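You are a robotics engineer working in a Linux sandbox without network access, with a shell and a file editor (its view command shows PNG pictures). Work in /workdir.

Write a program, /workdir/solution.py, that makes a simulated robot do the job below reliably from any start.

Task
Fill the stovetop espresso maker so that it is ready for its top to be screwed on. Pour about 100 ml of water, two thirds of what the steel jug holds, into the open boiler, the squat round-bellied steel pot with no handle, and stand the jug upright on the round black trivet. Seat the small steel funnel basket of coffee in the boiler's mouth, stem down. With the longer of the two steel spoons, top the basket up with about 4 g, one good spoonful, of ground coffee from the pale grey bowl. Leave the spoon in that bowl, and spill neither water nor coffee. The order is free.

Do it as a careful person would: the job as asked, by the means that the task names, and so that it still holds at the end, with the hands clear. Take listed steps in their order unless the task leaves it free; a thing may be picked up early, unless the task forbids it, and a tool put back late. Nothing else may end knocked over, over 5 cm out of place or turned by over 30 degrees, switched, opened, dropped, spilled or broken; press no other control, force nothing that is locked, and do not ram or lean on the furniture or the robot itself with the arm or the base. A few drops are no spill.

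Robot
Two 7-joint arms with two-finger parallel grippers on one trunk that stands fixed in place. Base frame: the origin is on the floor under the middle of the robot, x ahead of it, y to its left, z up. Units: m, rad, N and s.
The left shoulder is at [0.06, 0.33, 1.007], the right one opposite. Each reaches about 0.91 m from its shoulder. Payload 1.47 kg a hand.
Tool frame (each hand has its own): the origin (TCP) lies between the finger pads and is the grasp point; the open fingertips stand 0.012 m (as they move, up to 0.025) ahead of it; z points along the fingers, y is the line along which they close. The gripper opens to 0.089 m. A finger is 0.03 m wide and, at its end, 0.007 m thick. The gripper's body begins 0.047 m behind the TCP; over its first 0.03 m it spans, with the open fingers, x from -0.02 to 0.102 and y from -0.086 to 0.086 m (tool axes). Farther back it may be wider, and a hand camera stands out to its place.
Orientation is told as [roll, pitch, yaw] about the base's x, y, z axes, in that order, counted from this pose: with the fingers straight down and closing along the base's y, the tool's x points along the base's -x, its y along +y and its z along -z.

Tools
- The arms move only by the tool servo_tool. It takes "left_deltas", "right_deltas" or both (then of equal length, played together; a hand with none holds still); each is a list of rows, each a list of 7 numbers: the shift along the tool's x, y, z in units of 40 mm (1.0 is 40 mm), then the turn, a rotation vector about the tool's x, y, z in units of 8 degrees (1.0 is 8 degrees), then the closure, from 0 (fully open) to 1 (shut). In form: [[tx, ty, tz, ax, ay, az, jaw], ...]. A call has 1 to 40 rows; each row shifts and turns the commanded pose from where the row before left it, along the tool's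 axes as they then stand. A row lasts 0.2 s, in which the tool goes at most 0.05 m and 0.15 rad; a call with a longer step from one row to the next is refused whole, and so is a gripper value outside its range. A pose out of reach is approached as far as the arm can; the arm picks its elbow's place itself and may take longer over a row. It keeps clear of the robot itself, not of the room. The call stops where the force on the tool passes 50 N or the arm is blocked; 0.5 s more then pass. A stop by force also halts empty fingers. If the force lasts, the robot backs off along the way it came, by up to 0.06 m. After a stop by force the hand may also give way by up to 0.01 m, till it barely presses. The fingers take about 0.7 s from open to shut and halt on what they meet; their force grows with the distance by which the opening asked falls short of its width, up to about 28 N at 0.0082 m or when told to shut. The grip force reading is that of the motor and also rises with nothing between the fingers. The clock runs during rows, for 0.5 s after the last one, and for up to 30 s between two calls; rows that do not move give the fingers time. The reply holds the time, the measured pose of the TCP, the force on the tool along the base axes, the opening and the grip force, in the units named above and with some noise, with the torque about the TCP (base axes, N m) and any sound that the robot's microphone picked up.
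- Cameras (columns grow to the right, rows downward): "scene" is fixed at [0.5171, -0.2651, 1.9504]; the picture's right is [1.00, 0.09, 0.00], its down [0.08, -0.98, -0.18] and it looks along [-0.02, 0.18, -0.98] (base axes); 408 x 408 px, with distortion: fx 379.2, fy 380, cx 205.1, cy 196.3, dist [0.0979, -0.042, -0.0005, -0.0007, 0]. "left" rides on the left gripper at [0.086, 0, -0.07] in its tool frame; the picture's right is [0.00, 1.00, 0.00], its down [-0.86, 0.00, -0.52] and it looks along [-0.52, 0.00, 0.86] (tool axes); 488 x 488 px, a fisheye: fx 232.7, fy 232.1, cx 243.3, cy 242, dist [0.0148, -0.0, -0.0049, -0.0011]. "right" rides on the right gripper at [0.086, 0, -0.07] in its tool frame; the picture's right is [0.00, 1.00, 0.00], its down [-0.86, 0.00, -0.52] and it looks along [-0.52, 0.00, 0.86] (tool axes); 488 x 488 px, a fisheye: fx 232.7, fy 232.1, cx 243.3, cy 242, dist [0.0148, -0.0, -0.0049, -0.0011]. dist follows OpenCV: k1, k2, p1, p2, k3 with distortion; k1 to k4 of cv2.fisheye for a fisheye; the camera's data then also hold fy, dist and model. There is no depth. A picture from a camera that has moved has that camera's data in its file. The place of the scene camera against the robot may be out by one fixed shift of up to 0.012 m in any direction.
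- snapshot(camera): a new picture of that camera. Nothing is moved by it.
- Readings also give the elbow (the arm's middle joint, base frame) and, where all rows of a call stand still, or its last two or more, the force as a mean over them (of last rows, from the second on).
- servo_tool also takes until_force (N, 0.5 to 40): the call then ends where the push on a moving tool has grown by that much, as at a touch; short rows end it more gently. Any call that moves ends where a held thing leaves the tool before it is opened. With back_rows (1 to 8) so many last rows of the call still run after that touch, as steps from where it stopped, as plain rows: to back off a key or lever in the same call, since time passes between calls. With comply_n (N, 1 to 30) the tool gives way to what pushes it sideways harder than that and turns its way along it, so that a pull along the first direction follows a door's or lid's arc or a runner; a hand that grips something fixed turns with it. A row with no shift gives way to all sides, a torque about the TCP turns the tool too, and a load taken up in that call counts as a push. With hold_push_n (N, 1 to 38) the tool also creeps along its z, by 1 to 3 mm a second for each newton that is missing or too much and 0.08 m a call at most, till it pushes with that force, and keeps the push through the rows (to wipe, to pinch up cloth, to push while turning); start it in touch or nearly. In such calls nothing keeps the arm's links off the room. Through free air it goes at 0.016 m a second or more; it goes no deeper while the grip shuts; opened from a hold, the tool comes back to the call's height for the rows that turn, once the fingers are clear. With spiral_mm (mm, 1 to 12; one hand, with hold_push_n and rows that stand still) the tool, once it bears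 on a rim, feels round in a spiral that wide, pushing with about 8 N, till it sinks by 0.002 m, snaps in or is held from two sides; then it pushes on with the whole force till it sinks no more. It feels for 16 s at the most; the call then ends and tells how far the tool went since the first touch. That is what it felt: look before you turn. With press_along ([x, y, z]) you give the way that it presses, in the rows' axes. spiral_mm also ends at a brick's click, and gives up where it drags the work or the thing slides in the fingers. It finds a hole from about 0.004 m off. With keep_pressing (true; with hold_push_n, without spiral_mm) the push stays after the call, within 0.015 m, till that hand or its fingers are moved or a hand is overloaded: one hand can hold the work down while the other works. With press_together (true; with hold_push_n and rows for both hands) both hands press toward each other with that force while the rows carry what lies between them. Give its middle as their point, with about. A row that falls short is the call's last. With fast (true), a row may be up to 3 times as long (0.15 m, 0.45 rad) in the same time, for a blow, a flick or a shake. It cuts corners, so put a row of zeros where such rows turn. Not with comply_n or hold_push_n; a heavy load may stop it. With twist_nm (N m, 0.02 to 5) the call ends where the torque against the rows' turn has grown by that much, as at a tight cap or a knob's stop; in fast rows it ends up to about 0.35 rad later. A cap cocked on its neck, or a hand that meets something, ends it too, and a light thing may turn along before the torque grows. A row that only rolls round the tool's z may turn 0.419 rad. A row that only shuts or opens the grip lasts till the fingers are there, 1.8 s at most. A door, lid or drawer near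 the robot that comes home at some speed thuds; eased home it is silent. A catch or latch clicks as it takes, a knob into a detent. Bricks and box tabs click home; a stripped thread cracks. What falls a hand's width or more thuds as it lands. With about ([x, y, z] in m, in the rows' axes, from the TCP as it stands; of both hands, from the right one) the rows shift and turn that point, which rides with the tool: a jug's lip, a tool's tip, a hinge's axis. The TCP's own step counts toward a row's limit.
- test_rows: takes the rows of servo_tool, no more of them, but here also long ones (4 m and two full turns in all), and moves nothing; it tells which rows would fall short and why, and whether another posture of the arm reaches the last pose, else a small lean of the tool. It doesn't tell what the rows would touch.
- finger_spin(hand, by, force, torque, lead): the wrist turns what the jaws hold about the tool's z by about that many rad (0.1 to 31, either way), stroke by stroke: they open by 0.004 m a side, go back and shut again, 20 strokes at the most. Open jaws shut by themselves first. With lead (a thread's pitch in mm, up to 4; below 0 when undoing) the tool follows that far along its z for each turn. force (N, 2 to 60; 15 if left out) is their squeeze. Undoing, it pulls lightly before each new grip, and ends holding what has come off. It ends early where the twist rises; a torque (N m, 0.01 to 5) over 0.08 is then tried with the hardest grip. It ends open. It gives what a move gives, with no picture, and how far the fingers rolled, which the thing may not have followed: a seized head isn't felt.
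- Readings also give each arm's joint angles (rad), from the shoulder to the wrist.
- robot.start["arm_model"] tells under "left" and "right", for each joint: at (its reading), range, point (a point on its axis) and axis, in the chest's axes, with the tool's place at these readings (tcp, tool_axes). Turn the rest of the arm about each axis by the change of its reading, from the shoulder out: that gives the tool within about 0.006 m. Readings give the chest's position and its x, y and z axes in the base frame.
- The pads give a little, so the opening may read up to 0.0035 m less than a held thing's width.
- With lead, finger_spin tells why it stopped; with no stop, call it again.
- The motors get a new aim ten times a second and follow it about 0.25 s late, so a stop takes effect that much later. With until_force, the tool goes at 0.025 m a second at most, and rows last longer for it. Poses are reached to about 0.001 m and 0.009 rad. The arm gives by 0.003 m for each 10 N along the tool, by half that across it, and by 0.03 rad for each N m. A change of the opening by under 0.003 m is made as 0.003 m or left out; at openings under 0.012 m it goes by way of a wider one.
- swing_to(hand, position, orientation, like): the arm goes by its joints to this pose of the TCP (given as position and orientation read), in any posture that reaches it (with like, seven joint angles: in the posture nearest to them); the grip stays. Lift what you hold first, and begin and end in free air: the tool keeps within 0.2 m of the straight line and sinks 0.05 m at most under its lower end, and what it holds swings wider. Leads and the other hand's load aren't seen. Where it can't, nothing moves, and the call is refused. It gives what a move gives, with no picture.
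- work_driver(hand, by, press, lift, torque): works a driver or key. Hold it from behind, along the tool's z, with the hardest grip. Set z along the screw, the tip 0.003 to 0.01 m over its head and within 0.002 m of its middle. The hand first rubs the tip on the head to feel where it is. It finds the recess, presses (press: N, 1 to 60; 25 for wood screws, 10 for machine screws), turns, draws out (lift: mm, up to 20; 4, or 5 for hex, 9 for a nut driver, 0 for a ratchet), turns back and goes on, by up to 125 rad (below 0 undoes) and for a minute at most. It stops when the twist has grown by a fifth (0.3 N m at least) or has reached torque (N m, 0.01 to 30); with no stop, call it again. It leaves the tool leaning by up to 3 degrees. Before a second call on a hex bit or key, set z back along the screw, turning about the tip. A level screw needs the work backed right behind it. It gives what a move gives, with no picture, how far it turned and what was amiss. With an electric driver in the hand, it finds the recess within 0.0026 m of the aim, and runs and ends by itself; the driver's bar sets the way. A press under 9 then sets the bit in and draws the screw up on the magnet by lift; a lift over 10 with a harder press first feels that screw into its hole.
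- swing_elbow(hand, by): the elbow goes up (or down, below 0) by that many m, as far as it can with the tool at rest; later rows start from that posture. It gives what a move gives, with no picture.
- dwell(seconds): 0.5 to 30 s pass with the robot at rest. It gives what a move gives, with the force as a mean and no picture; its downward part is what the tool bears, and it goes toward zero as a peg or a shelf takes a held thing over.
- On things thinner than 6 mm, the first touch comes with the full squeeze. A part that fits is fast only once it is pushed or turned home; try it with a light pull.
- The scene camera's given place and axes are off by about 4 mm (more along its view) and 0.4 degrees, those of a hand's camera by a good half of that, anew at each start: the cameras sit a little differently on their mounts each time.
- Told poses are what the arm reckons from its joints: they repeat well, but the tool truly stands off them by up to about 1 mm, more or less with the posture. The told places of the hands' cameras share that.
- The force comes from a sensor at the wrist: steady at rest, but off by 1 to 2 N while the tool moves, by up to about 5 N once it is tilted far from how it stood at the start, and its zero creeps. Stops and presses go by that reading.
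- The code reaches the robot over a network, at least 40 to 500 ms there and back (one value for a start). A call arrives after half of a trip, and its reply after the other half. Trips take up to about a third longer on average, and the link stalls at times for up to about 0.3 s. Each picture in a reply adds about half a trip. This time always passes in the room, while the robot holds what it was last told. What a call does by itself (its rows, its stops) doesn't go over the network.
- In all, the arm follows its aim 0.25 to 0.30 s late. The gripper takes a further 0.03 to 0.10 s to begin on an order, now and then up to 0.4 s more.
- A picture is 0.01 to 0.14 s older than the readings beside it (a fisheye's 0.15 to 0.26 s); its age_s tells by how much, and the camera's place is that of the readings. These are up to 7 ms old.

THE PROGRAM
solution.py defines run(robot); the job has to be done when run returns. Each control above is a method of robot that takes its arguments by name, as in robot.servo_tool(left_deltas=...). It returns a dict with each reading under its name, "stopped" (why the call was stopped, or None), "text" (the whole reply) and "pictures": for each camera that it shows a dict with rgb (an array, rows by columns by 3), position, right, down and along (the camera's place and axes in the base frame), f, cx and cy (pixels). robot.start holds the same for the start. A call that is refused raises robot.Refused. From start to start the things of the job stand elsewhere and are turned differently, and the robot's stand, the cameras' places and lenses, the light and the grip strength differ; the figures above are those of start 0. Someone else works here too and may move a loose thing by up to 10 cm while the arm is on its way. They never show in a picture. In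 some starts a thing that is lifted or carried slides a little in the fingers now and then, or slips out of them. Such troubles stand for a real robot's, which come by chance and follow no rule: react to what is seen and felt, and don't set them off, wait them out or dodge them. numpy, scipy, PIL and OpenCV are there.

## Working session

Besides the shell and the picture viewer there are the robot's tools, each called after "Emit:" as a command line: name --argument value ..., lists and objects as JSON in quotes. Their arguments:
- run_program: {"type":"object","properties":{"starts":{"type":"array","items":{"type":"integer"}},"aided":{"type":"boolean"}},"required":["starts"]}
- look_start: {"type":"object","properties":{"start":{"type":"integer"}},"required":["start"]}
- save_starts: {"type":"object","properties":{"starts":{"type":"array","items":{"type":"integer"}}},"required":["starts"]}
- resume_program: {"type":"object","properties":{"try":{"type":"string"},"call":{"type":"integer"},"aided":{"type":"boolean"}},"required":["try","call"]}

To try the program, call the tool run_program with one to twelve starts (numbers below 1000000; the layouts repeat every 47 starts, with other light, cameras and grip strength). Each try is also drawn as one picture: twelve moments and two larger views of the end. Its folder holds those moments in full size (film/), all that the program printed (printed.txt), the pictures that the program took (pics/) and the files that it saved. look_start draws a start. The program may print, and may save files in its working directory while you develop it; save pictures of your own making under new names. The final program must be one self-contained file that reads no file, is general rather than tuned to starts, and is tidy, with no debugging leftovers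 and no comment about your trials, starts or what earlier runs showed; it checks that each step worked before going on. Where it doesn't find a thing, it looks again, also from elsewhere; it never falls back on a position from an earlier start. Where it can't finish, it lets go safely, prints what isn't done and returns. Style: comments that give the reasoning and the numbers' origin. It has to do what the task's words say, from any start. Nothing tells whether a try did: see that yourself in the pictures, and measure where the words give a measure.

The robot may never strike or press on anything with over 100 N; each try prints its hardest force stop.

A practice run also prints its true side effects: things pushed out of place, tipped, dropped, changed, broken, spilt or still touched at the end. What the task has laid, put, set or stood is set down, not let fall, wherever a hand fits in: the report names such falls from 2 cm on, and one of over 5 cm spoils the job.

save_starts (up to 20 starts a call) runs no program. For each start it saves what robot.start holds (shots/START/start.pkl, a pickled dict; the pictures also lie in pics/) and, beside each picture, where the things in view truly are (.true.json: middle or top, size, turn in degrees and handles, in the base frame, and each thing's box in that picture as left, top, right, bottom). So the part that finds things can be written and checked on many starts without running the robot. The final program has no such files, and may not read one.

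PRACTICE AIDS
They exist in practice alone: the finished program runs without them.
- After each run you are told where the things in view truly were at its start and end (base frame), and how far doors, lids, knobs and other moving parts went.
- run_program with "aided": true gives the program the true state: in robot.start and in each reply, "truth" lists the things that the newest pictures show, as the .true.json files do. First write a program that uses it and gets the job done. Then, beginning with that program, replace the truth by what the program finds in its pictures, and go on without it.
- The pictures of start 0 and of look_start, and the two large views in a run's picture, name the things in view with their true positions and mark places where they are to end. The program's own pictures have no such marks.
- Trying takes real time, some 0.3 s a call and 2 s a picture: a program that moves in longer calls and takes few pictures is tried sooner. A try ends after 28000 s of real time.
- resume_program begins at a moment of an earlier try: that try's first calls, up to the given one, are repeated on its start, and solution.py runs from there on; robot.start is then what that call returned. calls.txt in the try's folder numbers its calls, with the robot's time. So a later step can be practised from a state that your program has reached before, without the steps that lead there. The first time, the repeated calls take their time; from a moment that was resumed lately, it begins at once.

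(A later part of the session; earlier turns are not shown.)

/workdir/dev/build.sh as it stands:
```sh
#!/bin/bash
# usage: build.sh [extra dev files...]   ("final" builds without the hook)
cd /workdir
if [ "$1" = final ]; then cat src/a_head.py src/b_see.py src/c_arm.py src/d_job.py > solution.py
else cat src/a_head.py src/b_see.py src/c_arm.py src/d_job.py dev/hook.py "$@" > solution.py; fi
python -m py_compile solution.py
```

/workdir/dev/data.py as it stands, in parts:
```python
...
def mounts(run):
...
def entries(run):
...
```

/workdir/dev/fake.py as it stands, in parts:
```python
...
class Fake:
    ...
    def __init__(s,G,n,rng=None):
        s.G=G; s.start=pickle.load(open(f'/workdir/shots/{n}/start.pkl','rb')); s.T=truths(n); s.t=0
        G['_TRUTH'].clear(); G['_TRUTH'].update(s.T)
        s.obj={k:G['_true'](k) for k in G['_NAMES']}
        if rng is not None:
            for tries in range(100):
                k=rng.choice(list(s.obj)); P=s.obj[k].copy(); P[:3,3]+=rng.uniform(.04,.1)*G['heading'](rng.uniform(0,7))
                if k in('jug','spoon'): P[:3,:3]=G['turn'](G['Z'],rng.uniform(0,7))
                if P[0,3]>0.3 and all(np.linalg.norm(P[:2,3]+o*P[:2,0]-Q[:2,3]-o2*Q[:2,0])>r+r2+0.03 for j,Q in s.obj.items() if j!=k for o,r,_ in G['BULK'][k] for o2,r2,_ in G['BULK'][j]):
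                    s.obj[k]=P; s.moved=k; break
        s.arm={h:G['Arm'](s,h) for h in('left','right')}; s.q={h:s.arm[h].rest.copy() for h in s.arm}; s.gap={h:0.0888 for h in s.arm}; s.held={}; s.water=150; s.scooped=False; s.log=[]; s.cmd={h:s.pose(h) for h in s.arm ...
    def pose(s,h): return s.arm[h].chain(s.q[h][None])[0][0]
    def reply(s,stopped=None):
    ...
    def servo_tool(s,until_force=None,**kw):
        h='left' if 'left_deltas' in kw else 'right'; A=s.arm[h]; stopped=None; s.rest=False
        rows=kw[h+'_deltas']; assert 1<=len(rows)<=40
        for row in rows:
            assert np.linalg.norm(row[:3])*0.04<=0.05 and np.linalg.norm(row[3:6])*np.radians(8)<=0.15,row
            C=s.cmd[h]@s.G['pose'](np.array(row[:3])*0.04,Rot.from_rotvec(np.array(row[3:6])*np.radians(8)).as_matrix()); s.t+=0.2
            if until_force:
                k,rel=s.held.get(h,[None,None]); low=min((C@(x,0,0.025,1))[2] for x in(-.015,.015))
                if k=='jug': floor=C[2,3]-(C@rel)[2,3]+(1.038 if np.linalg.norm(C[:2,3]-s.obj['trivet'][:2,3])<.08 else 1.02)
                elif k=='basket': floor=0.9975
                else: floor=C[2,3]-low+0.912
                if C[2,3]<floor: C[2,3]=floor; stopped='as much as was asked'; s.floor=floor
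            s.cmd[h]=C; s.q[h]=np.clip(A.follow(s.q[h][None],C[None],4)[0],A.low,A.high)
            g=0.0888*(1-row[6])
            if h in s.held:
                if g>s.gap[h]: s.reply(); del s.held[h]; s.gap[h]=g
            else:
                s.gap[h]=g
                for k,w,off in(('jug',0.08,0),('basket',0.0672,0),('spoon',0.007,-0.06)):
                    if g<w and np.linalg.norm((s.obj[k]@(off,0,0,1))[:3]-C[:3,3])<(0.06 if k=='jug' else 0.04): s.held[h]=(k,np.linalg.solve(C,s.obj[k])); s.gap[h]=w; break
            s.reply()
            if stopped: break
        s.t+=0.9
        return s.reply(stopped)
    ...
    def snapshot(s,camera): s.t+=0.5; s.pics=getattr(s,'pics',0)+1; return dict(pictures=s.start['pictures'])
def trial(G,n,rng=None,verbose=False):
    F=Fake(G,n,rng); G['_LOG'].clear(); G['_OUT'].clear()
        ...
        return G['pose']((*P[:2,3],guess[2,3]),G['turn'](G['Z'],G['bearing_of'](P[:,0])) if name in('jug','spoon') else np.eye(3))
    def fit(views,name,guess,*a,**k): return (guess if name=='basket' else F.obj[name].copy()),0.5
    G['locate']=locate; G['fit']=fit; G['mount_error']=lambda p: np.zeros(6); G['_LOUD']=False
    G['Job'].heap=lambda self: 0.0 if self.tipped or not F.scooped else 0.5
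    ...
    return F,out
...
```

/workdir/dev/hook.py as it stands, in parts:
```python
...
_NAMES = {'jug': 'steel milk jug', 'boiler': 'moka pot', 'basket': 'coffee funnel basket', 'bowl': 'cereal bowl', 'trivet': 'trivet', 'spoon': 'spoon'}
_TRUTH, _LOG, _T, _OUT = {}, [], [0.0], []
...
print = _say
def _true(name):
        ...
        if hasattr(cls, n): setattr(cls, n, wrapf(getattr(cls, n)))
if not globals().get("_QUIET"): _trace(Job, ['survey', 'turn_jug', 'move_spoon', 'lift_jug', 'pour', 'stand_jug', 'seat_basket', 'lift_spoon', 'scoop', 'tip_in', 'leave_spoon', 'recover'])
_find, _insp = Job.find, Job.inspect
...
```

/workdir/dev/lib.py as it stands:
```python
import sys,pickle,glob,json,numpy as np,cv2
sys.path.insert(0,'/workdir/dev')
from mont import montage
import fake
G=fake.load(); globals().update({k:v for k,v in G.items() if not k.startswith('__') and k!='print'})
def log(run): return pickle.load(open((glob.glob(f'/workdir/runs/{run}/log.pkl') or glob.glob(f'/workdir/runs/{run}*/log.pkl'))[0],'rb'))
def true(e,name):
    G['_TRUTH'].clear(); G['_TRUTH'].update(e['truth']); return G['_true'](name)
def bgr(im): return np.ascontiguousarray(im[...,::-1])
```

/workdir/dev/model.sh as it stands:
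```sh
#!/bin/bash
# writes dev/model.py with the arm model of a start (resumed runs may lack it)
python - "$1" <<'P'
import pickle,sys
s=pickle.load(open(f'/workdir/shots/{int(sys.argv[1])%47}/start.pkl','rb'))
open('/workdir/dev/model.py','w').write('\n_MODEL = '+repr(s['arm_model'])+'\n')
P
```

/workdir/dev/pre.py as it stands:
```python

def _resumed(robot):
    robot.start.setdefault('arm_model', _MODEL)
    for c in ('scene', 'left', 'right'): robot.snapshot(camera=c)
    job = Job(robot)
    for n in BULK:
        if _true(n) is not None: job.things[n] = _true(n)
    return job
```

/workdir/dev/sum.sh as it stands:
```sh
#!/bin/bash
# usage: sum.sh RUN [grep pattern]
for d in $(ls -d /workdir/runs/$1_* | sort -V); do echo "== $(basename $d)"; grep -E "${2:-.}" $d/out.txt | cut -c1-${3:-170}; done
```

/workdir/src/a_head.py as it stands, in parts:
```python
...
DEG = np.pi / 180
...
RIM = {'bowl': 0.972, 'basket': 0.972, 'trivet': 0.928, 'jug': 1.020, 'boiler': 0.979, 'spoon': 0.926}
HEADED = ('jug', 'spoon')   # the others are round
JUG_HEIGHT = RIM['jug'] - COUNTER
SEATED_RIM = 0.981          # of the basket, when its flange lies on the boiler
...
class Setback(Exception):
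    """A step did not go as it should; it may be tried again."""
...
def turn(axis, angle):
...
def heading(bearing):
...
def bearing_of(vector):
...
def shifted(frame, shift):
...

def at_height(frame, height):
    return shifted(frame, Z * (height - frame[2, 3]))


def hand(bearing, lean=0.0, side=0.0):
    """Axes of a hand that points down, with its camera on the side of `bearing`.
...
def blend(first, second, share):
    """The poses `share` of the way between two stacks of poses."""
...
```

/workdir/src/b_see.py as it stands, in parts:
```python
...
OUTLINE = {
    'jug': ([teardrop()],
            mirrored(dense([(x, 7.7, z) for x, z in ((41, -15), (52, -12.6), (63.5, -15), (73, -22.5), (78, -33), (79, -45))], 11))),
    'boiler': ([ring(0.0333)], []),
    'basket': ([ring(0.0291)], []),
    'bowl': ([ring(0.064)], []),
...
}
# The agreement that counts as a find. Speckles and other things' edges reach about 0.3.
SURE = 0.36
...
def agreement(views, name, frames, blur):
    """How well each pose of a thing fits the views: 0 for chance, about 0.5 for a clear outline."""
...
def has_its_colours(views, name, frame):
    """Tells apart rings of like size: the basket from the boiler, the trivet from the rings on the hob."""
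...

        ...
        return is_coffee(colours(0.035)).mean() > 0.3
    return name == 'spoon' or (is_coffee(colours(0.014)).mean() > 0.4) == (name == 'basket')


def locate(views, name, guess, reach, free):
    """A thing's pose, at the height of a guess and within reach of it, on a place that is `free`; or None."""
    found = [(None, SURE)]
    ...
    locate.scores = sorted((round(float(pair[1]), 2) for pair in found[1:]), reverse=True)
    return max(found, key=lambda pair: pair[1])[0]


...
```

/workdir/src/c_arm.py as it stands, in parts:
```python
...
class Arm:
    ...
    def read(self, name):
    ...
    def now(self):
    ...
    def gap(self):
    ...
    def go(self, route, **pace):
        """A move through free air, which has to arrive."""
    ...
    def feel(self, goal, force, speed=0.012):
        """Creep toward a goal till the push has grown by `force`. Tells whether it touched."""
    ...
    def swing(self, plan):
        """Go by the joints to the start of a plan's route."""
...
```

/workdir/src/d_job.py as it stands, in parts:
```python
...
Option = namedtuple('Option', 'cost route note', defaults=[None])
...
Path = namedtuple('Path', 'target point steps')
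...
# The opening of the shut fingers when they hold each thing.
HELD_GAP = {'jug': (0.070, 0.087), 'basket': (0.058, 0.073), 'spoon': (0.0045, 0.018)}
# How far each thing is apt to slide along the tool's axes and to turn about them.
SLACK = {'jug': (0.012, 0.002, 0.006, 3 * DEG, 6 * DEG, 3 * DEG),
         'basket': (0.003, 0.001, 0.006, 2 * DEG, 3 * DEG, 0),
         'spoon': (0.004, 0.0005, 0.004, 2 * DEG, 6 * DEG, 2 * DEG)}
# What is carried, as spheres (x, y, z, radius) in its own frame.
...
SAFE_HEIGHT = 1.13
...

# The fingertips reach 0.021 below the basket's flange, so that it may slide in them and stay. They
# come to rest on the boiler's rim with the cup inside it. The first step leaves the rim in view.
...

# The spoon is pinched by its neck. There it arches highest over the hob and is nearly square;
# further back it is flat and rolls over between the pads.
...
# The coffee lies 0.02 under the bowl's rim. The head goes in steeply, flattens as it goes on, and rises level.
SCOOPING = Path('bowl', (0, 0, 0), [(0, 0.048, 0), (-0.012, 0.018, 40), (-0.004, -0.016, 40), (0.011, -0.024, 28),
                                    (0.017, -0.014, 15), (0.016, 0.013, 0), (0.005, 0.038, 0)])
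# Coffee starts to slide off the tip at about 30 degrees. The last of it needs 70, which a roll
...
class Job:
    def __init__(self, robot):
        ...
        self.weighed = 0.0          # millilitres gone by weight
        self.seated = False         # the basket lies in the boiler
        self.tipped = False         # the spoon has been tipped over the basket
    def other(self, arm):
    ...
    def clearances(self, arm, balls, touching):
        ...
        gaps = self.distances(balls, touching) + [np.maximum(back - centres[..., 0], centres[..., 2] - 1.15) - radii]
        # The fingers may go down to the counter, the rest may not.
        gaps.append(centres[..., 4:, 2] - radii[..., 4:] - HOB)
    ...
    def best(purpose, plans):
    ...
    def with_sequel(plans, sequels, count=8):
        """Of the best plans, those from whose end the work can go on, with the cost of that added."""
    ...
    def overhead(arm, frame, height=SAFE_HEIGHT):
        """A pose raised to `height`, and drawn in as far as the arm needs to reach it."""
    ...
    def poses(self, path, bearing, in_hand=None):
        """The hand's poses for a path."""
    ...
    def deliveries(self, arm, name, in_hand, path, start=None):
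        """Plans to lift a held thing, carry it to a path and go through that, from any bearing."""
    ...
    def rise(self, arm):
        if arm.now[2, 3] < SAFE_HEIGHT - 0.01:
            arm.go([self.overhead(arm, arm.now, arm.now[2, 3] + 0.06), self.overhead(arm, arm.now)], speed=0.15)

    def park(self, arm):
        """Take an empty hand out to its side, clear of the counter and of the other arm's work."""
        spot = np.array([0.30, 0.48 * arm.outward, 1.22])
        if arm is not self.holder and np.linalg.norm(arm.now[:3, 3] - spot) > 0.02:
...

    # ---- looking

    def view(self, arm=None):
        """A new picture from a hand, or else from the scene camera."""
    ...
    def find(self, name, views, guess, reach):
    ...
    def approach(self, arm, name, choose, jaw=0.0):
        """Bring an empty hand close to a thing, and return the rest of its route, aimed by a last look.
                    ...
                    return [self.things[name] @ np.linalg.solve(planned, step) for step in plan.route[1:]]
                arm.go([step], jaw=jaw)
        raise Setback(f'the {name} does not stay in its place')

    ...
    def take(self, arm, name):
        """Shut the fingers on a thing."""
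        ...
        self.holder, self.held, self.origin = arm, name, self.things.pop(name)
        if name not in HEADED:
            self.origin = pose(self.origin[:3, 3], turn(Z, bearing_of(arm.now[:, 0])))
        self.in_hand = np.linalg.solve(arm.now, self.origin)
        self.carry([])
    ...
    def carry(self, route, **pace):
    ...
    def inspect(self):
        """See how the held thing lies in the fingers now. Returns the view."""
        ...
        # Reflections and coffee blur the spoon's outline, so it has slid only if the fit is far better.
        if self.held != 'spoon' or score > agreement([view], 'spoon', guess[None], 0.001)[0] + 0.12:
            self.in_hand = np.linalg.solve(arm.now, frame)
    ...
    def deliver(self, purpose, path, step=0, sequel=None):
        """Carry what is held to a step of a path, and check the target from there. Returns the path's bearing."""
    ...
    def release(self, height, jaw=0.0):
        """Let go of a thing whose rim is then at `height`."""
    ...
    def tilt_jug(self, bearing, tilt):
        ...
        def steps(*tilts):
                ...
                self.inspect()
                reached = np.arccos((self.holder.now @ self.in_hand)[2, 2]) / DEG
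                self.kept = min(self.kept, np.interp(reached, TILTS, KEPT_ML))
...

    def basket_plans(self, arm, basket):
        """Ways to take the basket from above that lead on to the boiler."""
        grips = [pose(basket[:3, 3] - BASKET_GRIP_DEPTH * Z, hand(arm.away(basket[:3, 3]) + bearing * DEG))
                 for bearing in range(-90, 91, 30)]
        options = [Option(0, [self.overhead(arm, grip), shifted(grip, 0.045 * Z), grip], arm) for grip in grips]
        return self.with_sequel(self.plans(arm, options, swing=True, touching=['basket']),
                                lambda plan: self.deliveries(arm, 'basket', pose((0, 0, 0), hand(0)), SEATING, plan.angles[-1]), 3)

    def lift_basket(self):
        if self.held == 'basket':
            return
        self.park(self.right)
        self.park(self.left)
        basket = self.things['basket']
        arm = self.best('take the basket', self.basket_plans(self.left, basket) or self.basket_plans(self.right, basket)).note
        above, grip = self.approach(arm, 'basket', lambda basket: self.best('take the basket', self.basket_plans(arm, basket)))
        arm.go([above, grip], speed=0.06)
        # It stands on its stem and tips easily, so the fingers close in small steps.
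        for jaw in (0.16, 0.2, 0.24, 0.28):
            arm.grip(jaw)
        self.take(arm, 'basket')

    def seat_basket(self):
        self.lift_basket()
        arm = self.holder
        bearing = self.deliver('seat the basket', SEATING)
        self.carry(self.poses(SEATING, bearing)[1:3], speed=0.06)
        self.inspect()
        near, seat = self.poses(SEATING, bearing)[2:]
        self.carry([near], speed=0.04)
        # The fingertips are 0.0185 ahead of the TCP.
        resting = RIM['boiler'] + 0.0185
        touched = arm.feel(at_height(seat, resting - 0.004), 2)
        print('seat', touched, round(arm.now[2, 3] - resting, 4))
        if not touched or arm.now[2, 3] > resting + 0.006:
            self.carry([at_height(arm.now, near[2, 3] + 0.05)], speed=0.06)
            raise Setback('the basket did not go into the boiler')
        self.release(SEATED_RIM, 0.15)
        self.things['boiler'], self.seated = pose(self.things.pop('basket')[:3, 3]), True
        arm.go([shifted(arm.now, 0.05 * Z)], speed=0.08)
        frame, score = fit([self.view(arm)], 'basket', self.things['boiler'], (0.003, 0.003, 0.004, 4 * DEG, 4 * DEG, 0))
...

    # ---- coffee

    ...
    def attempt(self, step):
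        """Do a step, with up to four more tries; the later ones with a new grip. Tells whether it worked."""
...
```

View /workdir/tmp/a.png

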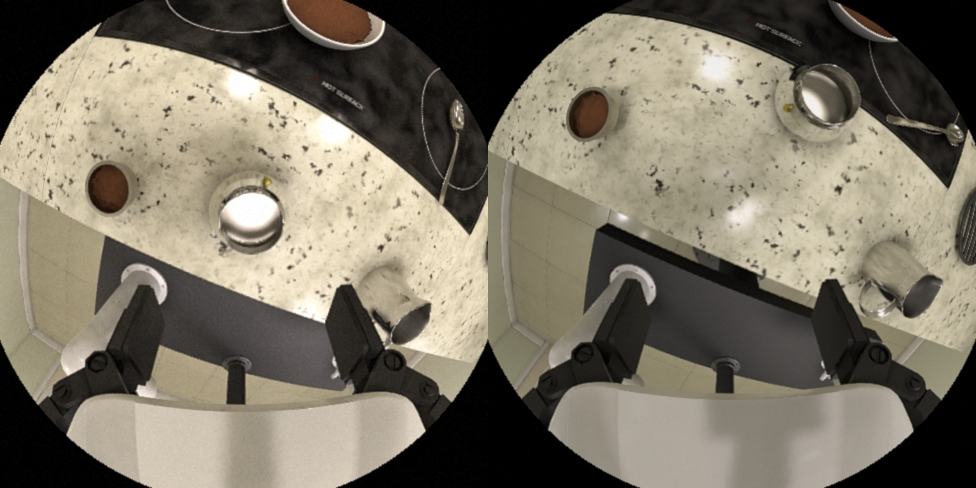

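```bash
cd /workdir; python - <<'P'
p='src/d_job.py'; s=open(p).read()
def rep(a,b):
    global s
    assert s.count(a)==1,(s.count(a),a); s=s.replace(a,b)
rep("""'basket': (0.058, 0.073),""","""'basket': (0.055, 0.0682),""")
rep("""         'basket': (0.003, 0.001, 0.006, 2 * DEG, 3 * DEG, 0),
         'spoon': (0.004, 0.0005, 0.004, 2 * DEG, 6 * DEG, 2 * DEG)}""","""         'basket': (0.003, 0.001, 0.003, 1 * DEG, 5 * DEG, 1 * DEG),
         'spoon': (0.002, 0.001, 0.002, 1 * DEG, 2 * DEG, 1 * DEG)}""")
rep("0.001)[0] + 0.12:","0.001)[0] + 0.1:")
a=s.index("# The fingertips reach 0.021 below the basket's flange"); b=s.index("# The spoon is pinched by its neck.")
s=s[:a]+'''# The basket is held from the side with the fingers' upper edge 0.007 under its rim. Should it slip,
# its flange lands on them. This is the hand's pose in the basket's frame, turned so that the first
# step of the path leaves the boiler in view beside the basket.
BASKET_GRIP = pose(-0.007 * Z, hand(50 * DEG, 78 * DEG)) @ pose((-0.015, 0, -0.008))
LODGING = Path('boiler', (0, 0, 0), [(-0.13, 0.085, 0), (0, 0.085, 0), (0, 0.052, 0)])
FLANGE_RADIUS = 0.034
# How far the fingertips are ahead of the TCP when they hold the flange.
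FLANGE_TIPS = 0.0185

'''+s[b:]
rep("[(0, 0.048, 0), (-0.012, 0.018, 40), (-0.004, -0.016, 40), (0.011, -0.024, 28),\n                                    (0.017, -0.014, 15),",
    "[(0, 0.048, 0), (-0.012, 0.018, 40), (-0.004, -0.0135, 40), (0.011, -0.0215, 28),\n                                    (0.017, -0.0115, 15),")
rep("""        self.seated = False         # the basket lies in the boiler""","""        self.lodged = False         # the basket lies in the boiler's mouth""")
s=s.replace("self.seated","self.lodged")
rep("""        # The fingers may go down to the counter, the rest may not.""","""        # Cups stand to the left of the hob.
        gaps.append(np.max([0.5 - centres[..., 0], 0.57 - centres[..., 1], centres[..., 2] - 0.97], 0) - radii)
        # The fingers may go down to the counter, the rest may not.""")
rep("""            arm.go([self.overhead(arm, arm.now, arm.now[2, 3] + 0.06), self.overhead(arm, arm.now)], speed=0.15)
""","""            arm.go([self.overhead(arm, arm.now, arm.now[2, 3] + 0.06), self.overhead(arm, arm.now)], speed=0.15)
        # Half-shut fingers would be in the camera's way.
        if arm.jaw and arm is not self.holder:
            arm.grip(0.0)
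""")
rep("""                arm.go([step], jaw=jaw)
""","""                arm.go([step], jaw=jaw if step is plan.route[1] else 0.0)
""")
rep("""        if name not in HEADED:
            self.origin = pose(self.origin[:3, 3], turn(Z, bearing_of(arm.now[:, 0])))
""","")
a=s.index("    def basket_plans(self"); b=s.index("    # ---- coffee")
s=s[:a]+'''    def basket_plans(self, arm, basket):
        """Ways to take the basket from any side that lead on to the boiler."""
        options = []
        for bearing in range(0, 360, 15):
            grip = pose(basket[:3, 3], turn(Z, bearing * DEG)) @ BASKET_GRIP
            before = shifted(grip, -0.06 * grip[:3, 2])
            options.append(Option(0, [at_height(before, SAFE_HEIGHT), before, grip], arm))
        return self.with_sequel(self.plans(arm, options, swing=True, touching=['basket']),
                                lambda plan: self.deliveries(arm, 'basket', np.linalg.inv(BASKET_GRIP), LODGING, plan.angles[-1]))

    def lift_basket(self):
        if self.held == 'basket':
            return
        self.park(self.right)
        self.park(self.left)
        basket = self.things['basket']
        arm = self.best('take the basket', self.basket_plans(self.left, basket) + self.basket_plans(self.right, basket)).note
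        before, grip = self.approach(arm, 'basket', lambda basket: self.best('take the basket', self.basket_plans(arm, basket)))
        arm.go([before, grip], speed=0.04)
        # It stands on its stem and tips easily, so the fingers close in small steps.
        for jaw in (0.2, 0.26, 0.3, 0.34, 0.38):
            arm.grip(jaw)
        self.things['basket'] = grip @ np.linalg.inv(BASKET_GRIP)
        self.take(arm, 'basket')

    def lodge_basket(self):
        """Lower the basket into the boiler's mouth till the fingers are on the rim, and let it sink off them."""
        self.lift_basket()
        arm = self.holder
        bearing = self.deliver('bring the basket', LODGING)
        self.carry(self.poses(LODGING, bearing)[1:2], speed=0.08)
        self.inspect()
        over, near = self.poses(LODGING, bearing)[1:]
        self.carry([over, near], speed=0.04)
        if not arm.feel(shifted(near, -0.028 * Z), 2):
            self.carry([over], speed=0.04)
            raise Setback('the boiler is not under the basket')
        arm.grip(0.28)
        self.release(SEATED_RIM, 0.1)
        del self.things['basket']
        self.lodged = True
        arm.go([shifted(arm.now, 0.005 * Z), shifted(arm.now, 0.02 * Z - 0.05 * arm.now[:3, 2])], speed=0.05)

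    def cocked(self, bearing, tilt):
        """The frame of a basket that has caught in the boiler's mouth, with its flange on the rim at a bearing."""
        middle = at_height(self.things['boiler'], SEATED_RIM)[:3, 3]
        # Its cup leans on the rim there, which brings it off the middle.
        return pose(middle + np.sin(tilt) * (FLANGE_RADIUS * Z + 0.013 * heading(bearing)), turn(Z, bearing) @ turn(Y, tilt))

    def see_basket(self):
        """How the basket lies in the boiler. One view of a ring leaves its tilt in doubt, so there are two."""
        arm, middle = self.left, self.things['boiler'][:3, 3]
        self.park(self.right)
        self.rise(arm)
        options = [Option(0, [pose(middle + along * heading(bearing) + up * Z, hand(bearing)) for along, up in ((-0.06, 0.15), (0.04, 0.08))])
                   for bearing in np.arange(0, 360, 30) * DEG]
        plan = self.best('look at the basket', self.plans(arm, options, swing=True))
        arm.swing(plan)
        views = [self.view(arm)]
        arm.go(plan.route[1:])
        views.append(self.view(arm))
        fits = []
        for tilt in (0, 12, 22):
            frames = np.array([self.cocked(bearing * DEG, tilt * DEG) for bearing in range(0, 360, 15)])
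            guess = frames[agreement(views, 'basket', frames, 0.003).argmax()]
            fits.append(fit(views, 'basket', guess, (0.003, 0.003, 0.002, 3 * DEG, 3 * DEG, 0)))
        frame, score = max(fits, key=lambda pair: pair[1])
        print('basket', [(round(s, 2), round(np.arccos(f[2, 2]) / DEG, 1)) for f, s in fits], frame[:3, 3], round(bearing_of(frame[:, 2]) / DEG))
        if score < SURE or not has_its_colours(views, 'basket', frame):
            raise Setback('the basket is not to be seen in the boiler')
        return frame

    def straighten(self, basket):
        """Take a cocked basket from above, stand it upright with its stem in the boiler, and lower it home."""
        low, tilt = bearing_of(basket[:, 2]), np.arccos(basket[2, 2])
        basket = pose(basket[:3, 3], turn(Z, low) @ turn(Y, tilt))
        seat = pose((*(basket[:3, 3] - 0.013 * np.sin(tilt) * heading(low))[:2], SEATED_RIM), turn(Z, low))
        # The fingers close along the axis of the tilt and stay 0.002 over the rim, of which they cover 0.02.
        depth = min(0.009, basket[2, 3] - RIM['boiler'] - 0.01 * np.sin(tilt) - 0.002)
        plans = []
        for arm in (self.left, self.right):
            options = []
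            for facing in (0, np.pi):
                grip = pose((FLANGE_TIPS - depth) * Z, hand(facing))
                # Raised by 0.036, the cup is over the rim and can swing upright.
                route = [basket @ pose(0.04 * Z), basket, at_height(basket, SEATED_RIM + 0.036), shifted(seat, 0.036 * Z), seat]
                options.append(Option(0, [self.overhead(arm, route[0] @ grip)] + [step @ grip for step in route], arm))
            self.rise(arm)
            plans = plans or self.plans(arm, options, swing=True, touching=['boiler'])
        plan = self.best('straighten the basket', plans)
        arm, (above, grip, raised, upright, home) = plan.note, plan.route[1:]
        self.park(self.other(arm))
        arm.swing(plan)
        arm.go([above], speed=0.1)
        arm.go([grip], speed=0.04)
        for jaw in (0.18, 0.22, 0.26, 1.0):
            arm.grip(jaw)
        print('regrip', arm.gap, round(depth, 4))
        try:
            # Any wider, and the fingers would have the boiler's neck.
            if HELD_GAP['basket'][0] < arm.gap < HELD_GAP['basket'][1]:
                arm.go([blend(grip, raised, 0.6), upright], speed=0.03, spin=0.3)
                arm.go([blend(upright, home, 0.1)])
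                arm.feel(home, 2)
                print('home', round(arm.now[2, 3] - home[2, 3], 4))
        finally:
            arm.grip(0.12)

    def seat_basket(self):
        if not self.lodged:
            self.lodge_basket()
        for _ in range(4):
            basket = self.see_basket()
            if np.arccos(basket[2, 2]) < 3 * DEG and basket[2, 3] < SEATED_RIM + 0.004:
                self.things['boiler'] = pose((*basket[:2, 3], SEATED_RIM))
                return
            self.straighten(basket)
        raise Setback('the basket does not lie flat in the boiler')

'''+s[b:]
open(p,'w').write(s)

p='dev/fake.py'; s=open(p).read()
rep("elif k=='basket': floor=0.9975","elif k=='basket': floor=0.9975 if C[2,2]>-0.5 else 0.99")
rep("""                if g>s.gap[h]: s.reply(); del s.held[h]; s.gap[h]=g""","""                if g>s.gap[h]:
                    s.reply(); k=s.held.pop(h)[0]; s.gap[h]=g
                    if k=='basket' and np.linalg.norm(s.obj[k][:2,3]-s.obj['boiler'][:2,3])<0.02:
                        t=np.radians(s.rng.uniform(18,27)) if C[2,2]>-0.5 else 0; b=s.rng.uniform(0,7); G=s.G
                        s.obj[k]=G['pose'](np.r_[s.obj['boiler'][:2,3],0.981]+np.sin(t)*(0.034*G['Z']+0.013*G['heading'](b)),G['turn'](G['Z'],b)@G['turn'](G['Y'],t))""")
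rep("('basket',0.0672,0)","('basket',0.0665 if C[2,2]<-0.5 else 0.0596,0)")
rep("s.G=G; s.start=","s.G=G; s.rng=rng or np.random.default_rng(n); s.start=")
rep("return (guess if name=='basket' else F.obj[name].copy()),0.5","return (guess if name=='basket' and F.held else F.obj[name].copy()),0.5")
rep("G['_LOUD']=False","G['_LOUD']=False; G['has_its_colours']=lambda *a: True")
open(p,'w').write(s)
P
sed -i "s/'seat_basket', 'lift_spoon'/'lodge_basket', 'straighten', 'seat_basket', 'lift_spoon'/" dev/hook.py
python dev/fake.py 0 2>&1 | cut -c1-150 | tail -25; python dev/fake.py 2>&1 | cut -c1-170
```

```text
[123 t=206] stand_jug (0s real)
   plan take the basket: cost 0.85 q [ 0.2 -0.1 -0.2  2.2  1.4  1.5 -2. ] -> [ 0.3  0.2 -0.1  2.3  1.6  1.3 -2.5]
   plan take the basket: cost 0.85 q [ 0.2 -0.1 -0.2  2.2  1.4  1.5 -2. ] -> [ 0.3  0.2 -0.1  2.3  1.6  1.3 -2.5]
   plan bring the basket: cost 0.06 q [ 0.3  0.1 -0.1  2.3  1.5  1.3 -2.3] -> [ 0.5  0.7  0.   1.5  1.6  1.1 -2.1]
[148 t=246] lodge_basket (2s real)
   plan look at the basket: cost 0.06 q [ 0.2  0.2 -0.   1.4  0.   1.6 -0.8] -> [ 0.3  0.4  0.   1.2 -0.   1.5 -0.7]
basket [(0.5, np.float64(23.7)), (0.5, np.float64(23.7)), (0.5, np.float64(23.7))] [0.5964 0.178  0.9947] 108
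   plan straighten the basket: cost 0.08 q [ 0.1  0.1  0.   1.6  0.4  1.3 -1.2] -> [ 0.2  0.3  0.1  1.6 -0.   1.2 -1. ]
regrip 0.0665 0.009
home 0.0
[167 t=279] straighten (0s real)
   plan look at the basket: cost 0.02 q [ 0.2  0.2 -0.   1.4  0.   1.6 -0.8] -> [ 0.3  0.4  0.   1.2 -0.   1.5 -0.7]
basket [(0.5, np.float64(0.0)), (0.5, np.float64(0.0)), (0.5, np.float64(0.0))] [0.598 0.173 0.981] 0
[173 t=286] seat_basket (2s real)
   plan take the spoon: cost 0.96 q [ 0.6  0.8 -0.2  1.   0.5  0.3 -0.5] -> [ 0.4  1.1  0.1  1.   0.6  0.  -0.7]
[187 t=307] lift_spoon (0s real)
   plan scoop: cost 0.87 q [ 0.5  1.  -0.   1.   0.6  0.1 -0.6] -> [-0.8  0.6  1.1  1.8  0.9  0.2 -1.6]
[193 t=323] scoop (1s real)
   plan empty the spoon: cost 0.31 q [-0.8  0.6  1.1  1.8  0.8  0.3 -1.5] -> [-0.5  0.7  0.9  1.   0.1  1.9  0.2]
[201 t=349] tip_in (0s real)
   plan leave the spoon: cost 0.22 q [-1.7  0.4  1.4  2.   0.7  1.1 -1.9] -> [-0.5  0.7  0.8  1.5  0.4  0.7 -1.3]
left 0.5 [ 0. -0.  0.]
[209 t=361] leave_spoon (0s real)
The espresso maker is ready for its top.
0  robot 367s pics 45 cpu 6s turns 1 moves 0 [] []
prog:1388: UserWarning: Gimbal lock detected. Setting third angle to zero since it is not possible to uniquely determine all angles.
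0  robot 367s pics 45 cpu 6s turns 1 moves 0 [] []
1  robot 368s pics 45 cpu 7s turns 1 moves 0 [] []
2  robot 378s pics 45 cpu 9s turns 0 moves 1 [] []
3  robot 375s pics 45 cpu 8s turns 0 moves 1 [] []
4  robot 335s pics 42 cpu 6s turns 0 moves 0 [] []
5  robot 403s pics 65 cpu 6s turns 1 moves 0 ['Not done: seat the basket; top up the coffee; leave the spoon in the bowl.', 'Setback: there is no way to straighten the ba
6  robot 366s pics 45 cpu 7s turns 1 moves 0 [] []
7  robot 390s pics 65 cpu 5s turns 1 moves 0 ['Not done: seat the basket; top up the coffee; leave the spoon in the bowl.', 'Setback: there is no way to straighten the ba
8  robot 380s pics 45 cpu 7s turns 0 moves 1 [] []
prog:1110: RuntimeWarning: invalid value encountered in arccos
prog:1156: RuntimeWarning: invalid value encountered in arccos
prog:1117: RuntimeWarning: invalid value encountered in arccos
numpy/linalg/_linalg.py:2431: RuntimeWarning: invalid value encountered in 
  r = _umath_linalg.det(a, signature=signature)
9  robot 294s pics 35 cpu 5s turns 1 moves 0 ['    raise LinAlgError("SVD did not converge")', 'numpy.linalg.LinAlgError: SVD did not converge'] []
10  robot 410s pics 48 cpu 9s turns 1 moves 1 [] []
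12  robot 365s pics 45 cpu 6s turns 1 moves 0 [] []
13  robot 414s pics 48 cpu 10s turns 1 moves 1 [] []
14  robot 366s pics 45 cpu 7s turns 1 moves 0 [] []
15  robot 369s pics 45 cpu 7s turns 1 moves 0 [] []
16  robot 366s pics 45 cpu 7s turns 1 moves 0 [] []
17  robot 336s pics 42 cpu 6s turns 0 moves 0 [] []
18  robot 410s pics 48 cpu 8s turns 1 moves 1 [] ['move the spoon: cost 2.30', 'take the spoon: cost 2.58']
19  robot 253s pics 32 cpu 3s turns 0 moves 0 ['    raise LinAlgError("SVD did not converge")', 'numpy.linalg.LinAlgError: SVD did not converge'] []
20  robot 416s pics 48 cpu 10s turns 1 moves 1 [] []
21  robot 360s pics 55 cpu 5s turns 1 moves 0 ['Not done: seat the basket; top up the coffee; leave the spoon in the bowl.', 'Setback: there is no way to look at the bask
22  robot 368s pics 45 cpu 7s turns 1 moves 0 [] []
23  robot 379s pics 45 cpu 8s turns 0 moves 1 [] []
24  robot 372s pics 45 cpu 6s turns 1 moves 0 [] []
25  robot 368s pics 62 cpu 4s turns 0 moves 0 ['Not done: seat the basket; top up the coffee; leave the spoon in the bowl.', 'Setback: there is no way to straighten the b
26  robot 365s pics 45 cpu 7s turns 1 moves 0 [] []
27  robot 385s pics 45 cpu 9s turns 0 moves 1 [] []
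28  robot 413s pics 48 cpu 10s turns 1 moves 1 [] []
29  robot 412s pics 48 cpu 8s turns 1 moves 1 [] ['move the spoon: cost 3.43', 'take the spoon: cost 2.61', 'lay the spoon down: cost 2.65']
30  robot 367s pics 45 cpu 7s turns 1 moves 0 [] []
31  robot 377s pics 45 cpu 8s turns 0 moves 1 [] []
32  robot 408s pics 48 cpu 10s turns 1 moves 1 [] []
33  robot 384s pics 45 cpu 8s turns 0 moves 1 [] []
34  robot 376s pics 45 cpu 9s turns 0 moves 1 [] []
35  robot 410s pics 48 cpu 9s turns 1 moves 1 [] []
36  robot 408s pics 48 cpu 9s turns 1 moves 1 [] []
37  robot 373s pics 45 cpu 7s turns 1 moves 0 [] []
38  robot 371s pics 45 cpu 7s turns 1 moves 0 [] []
39  robot 376s pics 45 cpu 7s turns 0 moves 1 [] []
```

```bash
cd /workdir; python - <<'P'
import re
p='src/a_head.py'; s=open(p).read()
s=s.replace('''def at_height(frame, height):''','''def tilt_of(frame):
    return np.arccos(np.clip(frame[2, 2], -1, 1))


def at_height(frame, height):''')
open(p,'w').write(s)
p='src/d_job.py'; s=open(p).read()
s=s.replace("np.arccos(basket[2, 2])","tilt_of(basket)").replace("np.arccos(f[2, 2])","tilt_of(f)").replace("np.arccos((self.holder.now @ self.in_hand)[2, 2])","tilt_of(self.holder.now @ self.in_hand)")
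open(p,'w').write(s)
P
grep -n arccos src/d_job.py; for n in 21 5 7 25; do python dev/fake.py $n 2>&1 | grep -A6 "plan bring" | cut -c1-150; done
```

```text
   plan bring the basket: cost 0.05 q [ 1.2  0.2 -0.   2.1 -1.1  1.8  2.4] -> [ 1.1  0.6 -0.1  1.5 -1.3  1.6  2.1]
[148 t=243] lodge_basket (2s real)
Setback: there is no way to look at the basket.
[163 t=270] survey (0s real)
[163 t=270] recover (0s real)
Setback: there is no way to look at the basket.
[177 t=299] survey (0s real)
   plan bring the basket: cost 0.06 q [ 1.1  0.8  0.1  1.2 -1.6  1.3  2. ] -> [ 1.   0.3  0.   1.9 -1.7  1.1  2.2]
[148 t=242] lodge_basket (2s real)
   plan look at the basket: cost 0.07 q [ 0.6  0.2 -0.   1.3 -0.   1.6  1.1] -> [ 0.5  0.4 -0.1  1.3  0.   1.5  0.9]
basket [(0.5, np.float64(25.2)), (0.5, np.float64(25.2)), (0.5, np.float64(25.2))] [0.5645 0.0687 0.9955] -36
Setback: there is no way to straighten the basket.
[169 t=283] survey (0s real)
[169 t=283] recover (0s real)
   plan bring the basket: cost 0.07 q [ 1.2  0.9  0.   1.1 -1.6  1.1  1.9] -> [ 1.1  0.2 -0.1  2.1 -1.5  1.3  2.3]
[148 t=244] lodge_basket (2s real)
   plan look at the basket: cost 0.07 q [ 0.5  0.3 -0.   1.1  0.   1.7 -1. ] -> [ 0.7  0.5  0.   1.1 -0.   1.6 -0.9]
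basket [(0.5, np.float64(23.6)), (0.5, np.float64(23.6)), (0.5, np.float64(23.6))] [ 0.5382 -0.02    0.9946] 0
Setback: there is no way to straighten the basket.
[169 t=280] survey (0s real)
[169 t=280] recover (0s real)
   plan bring the basket: cost 0.09 q [ 1.2  0.8  0.   1.3 -1.9  0.7  2.1] -> [ 1.1  0.1 -0.2  2.2 -1.5  1.3  2.3]
[129 t=210] lodge_basket (2s real)
   plan look at the basket: cost 0.13 q [0.8 0.5 0.  0.9 0.  1.8 1.3] -> [ 0.6  0.6 -0.   1.   0.   1.6  1.1]
basket [(0.5, np.float64(19.4)), (0.5, np.float64(19.4)), (0.5, np.float64(19.4))] [ 0.5313 -0.054   0.9923] 0
Setback: there is no way to straighten the basket.
[150 t=249] survey (0s real)
[150 t=249] recover (0s real)
```

```bash
cd /workdir; python - <<'P'
p='src/d_job.py'; s=open(p).read()
def rep(a,b):
    global s
    assert s.count(a)==1,(s.count(a),a); s=s.replace(a,b)
a=s.index("        arm, middle = self.left, self.things['boiler'][:3, 3]"); b=s.index("        arm.swing(plan)\n        views = [self.view(arm)]")
s=s[:a]+'''        middle = self.things['boiler'][:3, 3]
        routes = [[pose(middle + along * heading(bearing) + up * Z, hand(bearing, 25 * DEG)) for along, up in ((-0.03, 0.14), (-0.14, 0.07))]
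                  for bearing in np.arange(0, 360, 30) * DEG]
        arm, plan = self.either_arm('look at the basket', lambda arm: self.plans(arm, [Option(0, route) for route in routes], swing=True))
'''+s[b:]
a=s.index("        # The fingers close along the axis of the tilt and stay"); b=s.index("        arm.swing(plan)\n        arm.go([above], speed=0.1)")
s=s[:a]+'''        # Raised by 0.036, the cup is over the rim and can swing upright.
        steps = [basket, at_height(basket, SEATED_RIM + 0.036), shifted(seat, 0.036 * Z), seat]
        options = []
        # The fingers close along the axis of the tilt. Best, the hand leans as the basket does.
        for lean in tilt - np.array([0, 12, 24, 36]) * DEG:
            # They stay 0.002 over the rim, of which they cover 0.01 to either side.
            depth = min(0.009, basket[2, 3] - RIM['boiler'] - 0.002 - 0.01 * abs(np.sin(lean)))
            for facing in (0, np.pi):
                grip = pose((0, 0, 0), turn(Y, lean - tilt)) @ pose((FLANGE_TIPS - depth) * Z, hand(facing))
                options.append(Option(tilt - lean, [shifted(basket @ grip, 0.04 * Z)] + [step @ grip for step in steps]))
        arm, plan = self.either_arm('straighten the basket', lambda arm: self.plans(
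            arm, [option._replace(route=[self.overhead(arm, option.route[0]), *option.route]) for option in options],
            swing=True, touching=['boiler']))
        above, grip, raised, upright, home = plan.route[1:]
'''+s[b:]
rep("print('regrip', arm.gap, round(depth, 4))","print('regrip', arm.gap)")
rep('''    # ---- looking
''','''    def either_arm(self, purpose, plans):
        """The arm with the best of the `plans` that is given for each, and that plan; the other arm makes room."""
        self.rise(self.left)
        self.rise(self.right)
        # Each arm is judged as if the other one were out of the way.
        self.alone = True
        choices = [plan._replace(note=arm) for arm in (self.left, self.right) for plan in plans(arm)[:1]]
        self.alone = False
        arm = self.best(purpose, choices).note
        self.park(self.other(arm))
        return arm, self.best(purpose, plans(arm))

    # ---- looking
''') if False else None
rep('''    # ---- looking
''','''    def either_arm(self, purpose, plans):
        """The arm for a piece of work and its best plan. An arm that is out over the counter already has the first try."""
        for arm in sorted((self.left, self.right), key=lambda arm: arm.now[1, 3] * arm.outward):
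            self.park(self.other(arm))
            self.rise(arm)
            found = plans(arm)
            if found:
                return arm, self.best(purpose, found)
        raise Setback(f'there is no way to {purpose}')

    # ---- looking
''')
open(p,'w').write(s)
P
python dev/fake.py 2>&1 | cut -c1-170 | grep -v "\[\] \[\]"; python dev/fake.py seed1 2>&1 | cut -c1-190 | grep -v "\[\] \[\]"
```

```text
prog:1399: UserWarning: Gimbal lock detected. Setting third angle to zero since it is not possible to uniquely determine all angles.
18  robot 410s pics 48 cpu 8s turns 1 moves 1 [] ['move the spoon: cost 2.36', 'take the spoon: cost 2.63']
21  robot 411s pics 48 cpu 7s turns 1 moves 1 [] ['move the spoon: cost 2.54']
29  robot 409s pics 48 cpu 9s turns 1 moves 1 [] ['move the spoon: cost 3.36', 'take the spoon: cost 2.61', 'lay the spoon down: cost 2.65']
Still running in the background as job /tmp/bash_jobs.1000/7ccd04d5f87d (pid 6685).
```

```bash
cd /workdir; cat > dev/r13.py <<'P'
_LOUD=False
def _run(robot):
    job=_resumed(robot); job.things['jug']=_true('jug')
    job.attempt(job.seat_basket)
    robot.snapshot(camera='scene'); print(_TRUTH[_NAMES['basket']], _TRUTH[_NAMES['boiler']])
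P
dev/model.sh 0; dev/build.sh dev/model.py dev/pre.py dev/r13.py
```

```text
(no output)
```

Emit:
resume_program --try "036_start0" --call 123 --aided true

```text
start 0: the program ran to its end; ended at 290 s after 54 calls; force stops 0; side effects: none; picture: runs/046_start0/film.png
truly, at the start (base frame, m): steel milk jug middle [0.426, -0.146, 0.965], turned -81.0 degrees; espresso maker boiler middle [0.597, 0.173, 0.945], turned -92.0 degrees; trivet top [0.647, -0.35, 0.928], turned -114.0 degrees; coffee funnel basket middle [0.461, 0.003, 0.941], turned -103.0 degrees; moka pot top [0.598, 0.173, 0.915], turned -92.0 degrees; spoon middle [0.853, -0.054, 0.921], turned -31.0 degrees; cereal bowl middle [0.792, 0.152, 0.942], turned 68.0 degrees; oven temperature dial middle [0.375, 0.03, 0.802], turned to 0.0 degrees (shut 0.0, open 260.0)
truly, at the end (base frame, m): steel milk jug middle [0.635, -0.342, 0.983], turned 150.0 degrees; espresso maker boiler middle [0.594, 0.174, 0.944], turned -92.0 degrees; trivet top [0.647, -0.35, 0.928], turned -114.0 degrees; coffee funnel basket middle [0.594, 0.173, 0.948], turned -105.0 degrees; spoon middle [0.853, -0.054, 0.921], turned -31.0 degrees; cereal bowl middle [0.792, 0.152, 0.942], turned 68.0 degrees; trivet middle [0.647, -0.35, 0.919], turned -114.0 degrees; espresso maker lid middle [0.96, 0.122, 1.029], turned to -0.0 degrees (shut 0.0, open 108.0); espresso maker top middle [0.96, 0.121, 0.972], turned -90.0 degrees
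truly, parts that move: oven temperature dial turns from 0 (shut) to 260 (open) degrees: 0 at the start, 0 to 0 on the way, 0 at the end; cloth cupboard drawer slides from 0 (shut) to 475 (open) mm: 0 at the start, 0 to 0 on the way, 0 at the end; espresso maker lid turns from 0 (shut) to 108 (open) degrees: -0 at the start, -0 to -0 on the way, -0 at the end
```

```bash
cd /workdir; dev/sum.sh 046 . 190; cat /tmp/bash_jobs.1000/7ccd04d5f87d/stdout | tail -12
```

```text
== 046_start0
   plan take the basket: cost 0.85 q [ 0.2 -0.1 -0.2  2.2  1.4  1.5 -2. ] -> [ 0.3  0.2 -0.1  2.3  1.6  1.3 -2.5]
   plan take the basket: cost 0.85 q [ 0.2 -0.1 -0.2  2.2  1.4  1.5 -2. ] -> [ 0.3  0.2 -0.1  2.3  1.6  1.3 -2.5]
  find 6 lodge_basket/lift_basket/approach basket err -3.0,2.1 moved 3.7 [0.79, 0.71]
  find 8 lodge_basket/lift_basket/approach basket err -2.4,3.0 moved 1.1 [0.77, 0.69]
  find 10 lodge_basket/lift_basket/approach basket err -1.5,2.8 moved 1.0 [0.74, 0.66, 0.24]
  inspect 18 lodge_basket/deliver/inspect basket (0.71) change 1.6mm 0.3d gap 0.0596 err [ 1.8 -1.   2.2] tilt 0.3/1
   plan bring the basket: cost 0.06 q [ 0.3  0.1 -0.   2.3  1.5  1.3 -2.4] -> [ 0.4  0.7  0.1  1.4  1.6  1.1 -2.1]
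  inspect 21 lodge_basket/deliver/inspect basket (0.70) change 1.9mm 0.6d gap 0.0596 err [ 1.5 -0.8  2.8] tilt 0.5/0
  find 21 lodge_basket/deliver/inspect boiler err -3.0,2.6 moved 3.9 [0.53, 0.46, 0.25]
  inspect 23 seat_basket/lodge_basket/inspect basket (0.69) change 0.3mm 0.3d gap 0.0596 err [ 1.9 -1.2  2.8] tilt 0.0/0
[28 t=250] lodge_basket (57s real)
   plan look at the basket: cost 0.12 q [ 0.7  0.5  0.   1.   0.1  1.2 -0.4] -> [ 0.6  0.1  0.   1.8  0.2  0.8 -0.5]
basket [(np.float64(0.45), np.float64(3.0)), (np.float64(0.58), np.float64(18.8)), (np.float64(0.62), np.float64(21.4))] [0.5975 0.1791 0.9932] 49
   plan straighten the basket: cost 0.10 q [0.1 0.3 0.  1.2 0.3 1.8 1. ] -> [ 0.3  0.3 -0.   1.6  0.   1.2  1.1]
regrip 0.0671
home 0.0058
[47 t=283] straighten (32s real)
   plan look at the basket: cost 0.04 q [ 0.6  0.2 -0.1  1.4 -0.4  1.5  1.6] -> [ 0.7  0.3  0.   1.5 -0.4  1.5  1.8]
basket [(np.float64(0.69), np.float64(2.1)), (np.float64(0.58), np.float64(9.0)), (np.float64(0.47), np.float64(20.1))] [0.592  0.1725 0.9761] 0
[53 t=289] seat_basket (113s real)
{'name': 'coffee funnel basket', 'centre': [0.594, 0.173, 0.948], 'size': [0.068, 0.068, 0.063], 'yaw': -105.0, 'tilt': 0, 'foot_top_z': [0.917, 0.98]} {'name': 'moka pot', 'top': [0.594, 0.
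prog:1399: UserWarning: Gimbal lock detected. Setting third angle to zero since it is not possible to uniquely determine all angles.
18  robot 410s pics 48 cpu 8s turns 1 moves 1 [] ['move the spoon: cost 2.36', 'take the spoon: cost 2.63']
21  robot 411s pics 48 cpu 7s turns 1 moves 1 [] ['move the spoon: cost 2.54']
29  robot 409s pics 48 cpu 9s turns 1 moves 1 [] ['move the spoon: cost 3.36', 'take the spoon: cost 2.61', 'lay the spoon down: cost 2.65']
prog:1399: UserWarning: Gimbal lock detected. Setting third angle to zero since it is not possible to uniquely determine all angles.
18 basket robot 407s pics 48 cpu 8s turns 1 moves 1 [] ['move the spoon: cost 2.32', 'take the spoon: cost 2.57']
21 boiler robot 412s pics 48 cpu 8s turns 1 moves 1 [] ['move the spoon: cost 2.42']
29 bowl robot 413s pics 48 cpu 8s turns 1 moves 1 [] ['move the spoon: cost 3.54', 'take the spoon: cost 2.58', 'lay the spoon down: cost 2.59']
36 spoon robot 416s pics 48 cpu 8s turns 1 moves 1 [] ['move the spoon: cost 4.40', 'take the spoon: cost 4.20', 'lay the spoon down: cost 3.70']
```

```bash
cd /workdir; python - <<'P'
def rep(a,b):
    global s
    assert s.count(a)==1,(s.count(a),a); s=s.replace(a,b)
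p='src/a_head.py'; s=open(p).read()
rep("""HEADED = ('jug', 'spoon')   # the others are round
""","""HEADED = ('jug', 'spoon', 'upturned spoon')     # the others are round
UPTURNED_RIM = 0.913        # of a spoon that has fallen on its face
""")
open(p,'w').write(s)
p='src/b_see.py'; s=open(p).read()
rep("""# The agreement that counts as a find.""","""# On its face, the spoon rests on its tip and the arch of its neck, which lifts the handle by 3 degrees.
OUTLINE['upturned spoon'] = tuple([line * (1, 1, -1) @ turn(Y, 3 * DEG).T for line in lines] for lines in OUTLINE['spoon'])
# The agreement that counts as a find.""")
rep("""    return name == 'spoon' or (is_coffee""","""    return 'spoon' in name or (is_coffee""")
rep('''on a place that is `free`; or None."""''','''on a place that is `free` (or None), and its agreement."""''')
rep("return max(found, key=lambda pair: pair[1])[0]","return max(found, key=lambda pair: pair[1])")
open(p,'w').write(s)
P
cat > tmp/t1.py <<'P'
import sys; sys.path.insert(0,'dev')
from lib import *
import data
M=data.mounts('036_start21')
L=log('038_start21'); print([(e['n'],e['cam'],e['tag']) for e in L[1:]], L[-1]['truth']['spoon'])
for run in ('036_start21',):
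    es=list(data.entries(run)); print([(e['n'],e['cam']) for e in es if e['n']>160][:16])
    vs=[e['view'] for e in es if e['n']>163 and 'tour' in e['tag']][:6]; e=[e for e in es if e['n']>163 and 'tour' in e['tag']][5]
    T=true(e,'spoon'); print(e['truth']['spoon'],T[:3,3])
    for sign in (3,0,-3):
        OUTLINE['upturned spoon'] = tuple([line * (1, 1, -1) @ turn(Y, sign * DEG).T for line in lines] for lines in OUTLINE['spoon'])
        for name,h in (('spoon',0.926),('upturned spoon',0.913)):
            F,sc=locate(vs,name,pose((0.6,0,h)),0.5,lambda p:0.2<p[0]<0.97); print(sign,name,round(sc,2),None if F is None else (F[:3,3],bearing_of(F[:,0])/DEG))
for run in ('036_start7','036_start22','036_start2','045_start5','045_start12'):
    es=list(data.entries(run)); vs=[e['view'] for e in es if 'tour' in e['tag']][:6]
    OUTLINE['upturned spoon'] = tuple([line * (1, 1, -1) @ turn(Y, 3 * DEG).T for line in lines] for lines in OUTLINE['spoon'])
    print(run,[round(locate(vs,name,pose((0.6,0,h)),0.5,lambda p:0.2<p[0]<0.97)[1],2) for name,h in (('spoon',0.926),('upturned spoon',0.913))])
P
python tmp/t1.py
```

```text
[(1, 'scene', '_run_module_as_main/_resumed'), (2, 'left', '_run_module_as_main/_resumed'), (3, 'right', '_run_module_as_main/_resumed'), (4, 'right', '_run_module_as_main/rel'), (6, 'right', '_run_module_as_main/rel'), (8, 'right', '_run_module_as_main/rel'), (10, 'right', '_run_module_as_main/rel'), (12, 'right', '_run_module_as_main/rel'), (14, 'right', '_run_module_as_main/rel')] {'name': 'spoon', 'centre': [0.665, -0.09, 0.922], 'size': [0.189, 0.039, 0.018], 'yaw': -90.0, 'tilt': 177, 'foot_top_z': [0.909, 0.934], 'handles': [[0.665, -0.064, 0.923]]}
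[(168, 'left'), (170, 'left'), (172, 'left'), (175, 'right'), (177, 'right'), (179, 'right'), (182, 'left'), (184, 'left'), (186, 'left'), (189, 'right'), (191, 'right'), (193, 'right'), (196, 'left'), (198, 'left'), (200, 'left'), (203, 'right')]
{'name': 'spoon', 'centre': [0.632, -0.085, 0.919], 'size': [0.189, 0.039, 0.018], 'yaw': -93.0, 'tilt': 173, 'foot_top_z': [0.906, 0.933], 'handles': [[0.634, -0.059, 0.92]]} [ 0.6286 -0.1499  0.926 ]
3 spoon 0.36 None
3 upturned spoon 0.43 (array([ 0.6282, -0.1474,  0.913 ]), np.float64(-93.77562555292111))
0 spoon 0.36 None
0 upturned spoon 0.45 (array([ 0.6281, -0.1475,  0.913 ]), np.float64(-94.6942623654624))
-3 spoon 0.36 None
-3 upturned spoon 0.45 (array([ 0.628 , -0.1474,  0.913 ]), np.float64(-95.86893846698712))
036_start7 [np.float64(0.48), 0.36]
036_start22 [np.float64(0.46), 0.36]
036_start2 [np.float64(0.51), 0.36]
045_start5 [np.float64(0.52), np.float64(0.4)]
045_start12 [np.float64(0.5), 0.36]
```

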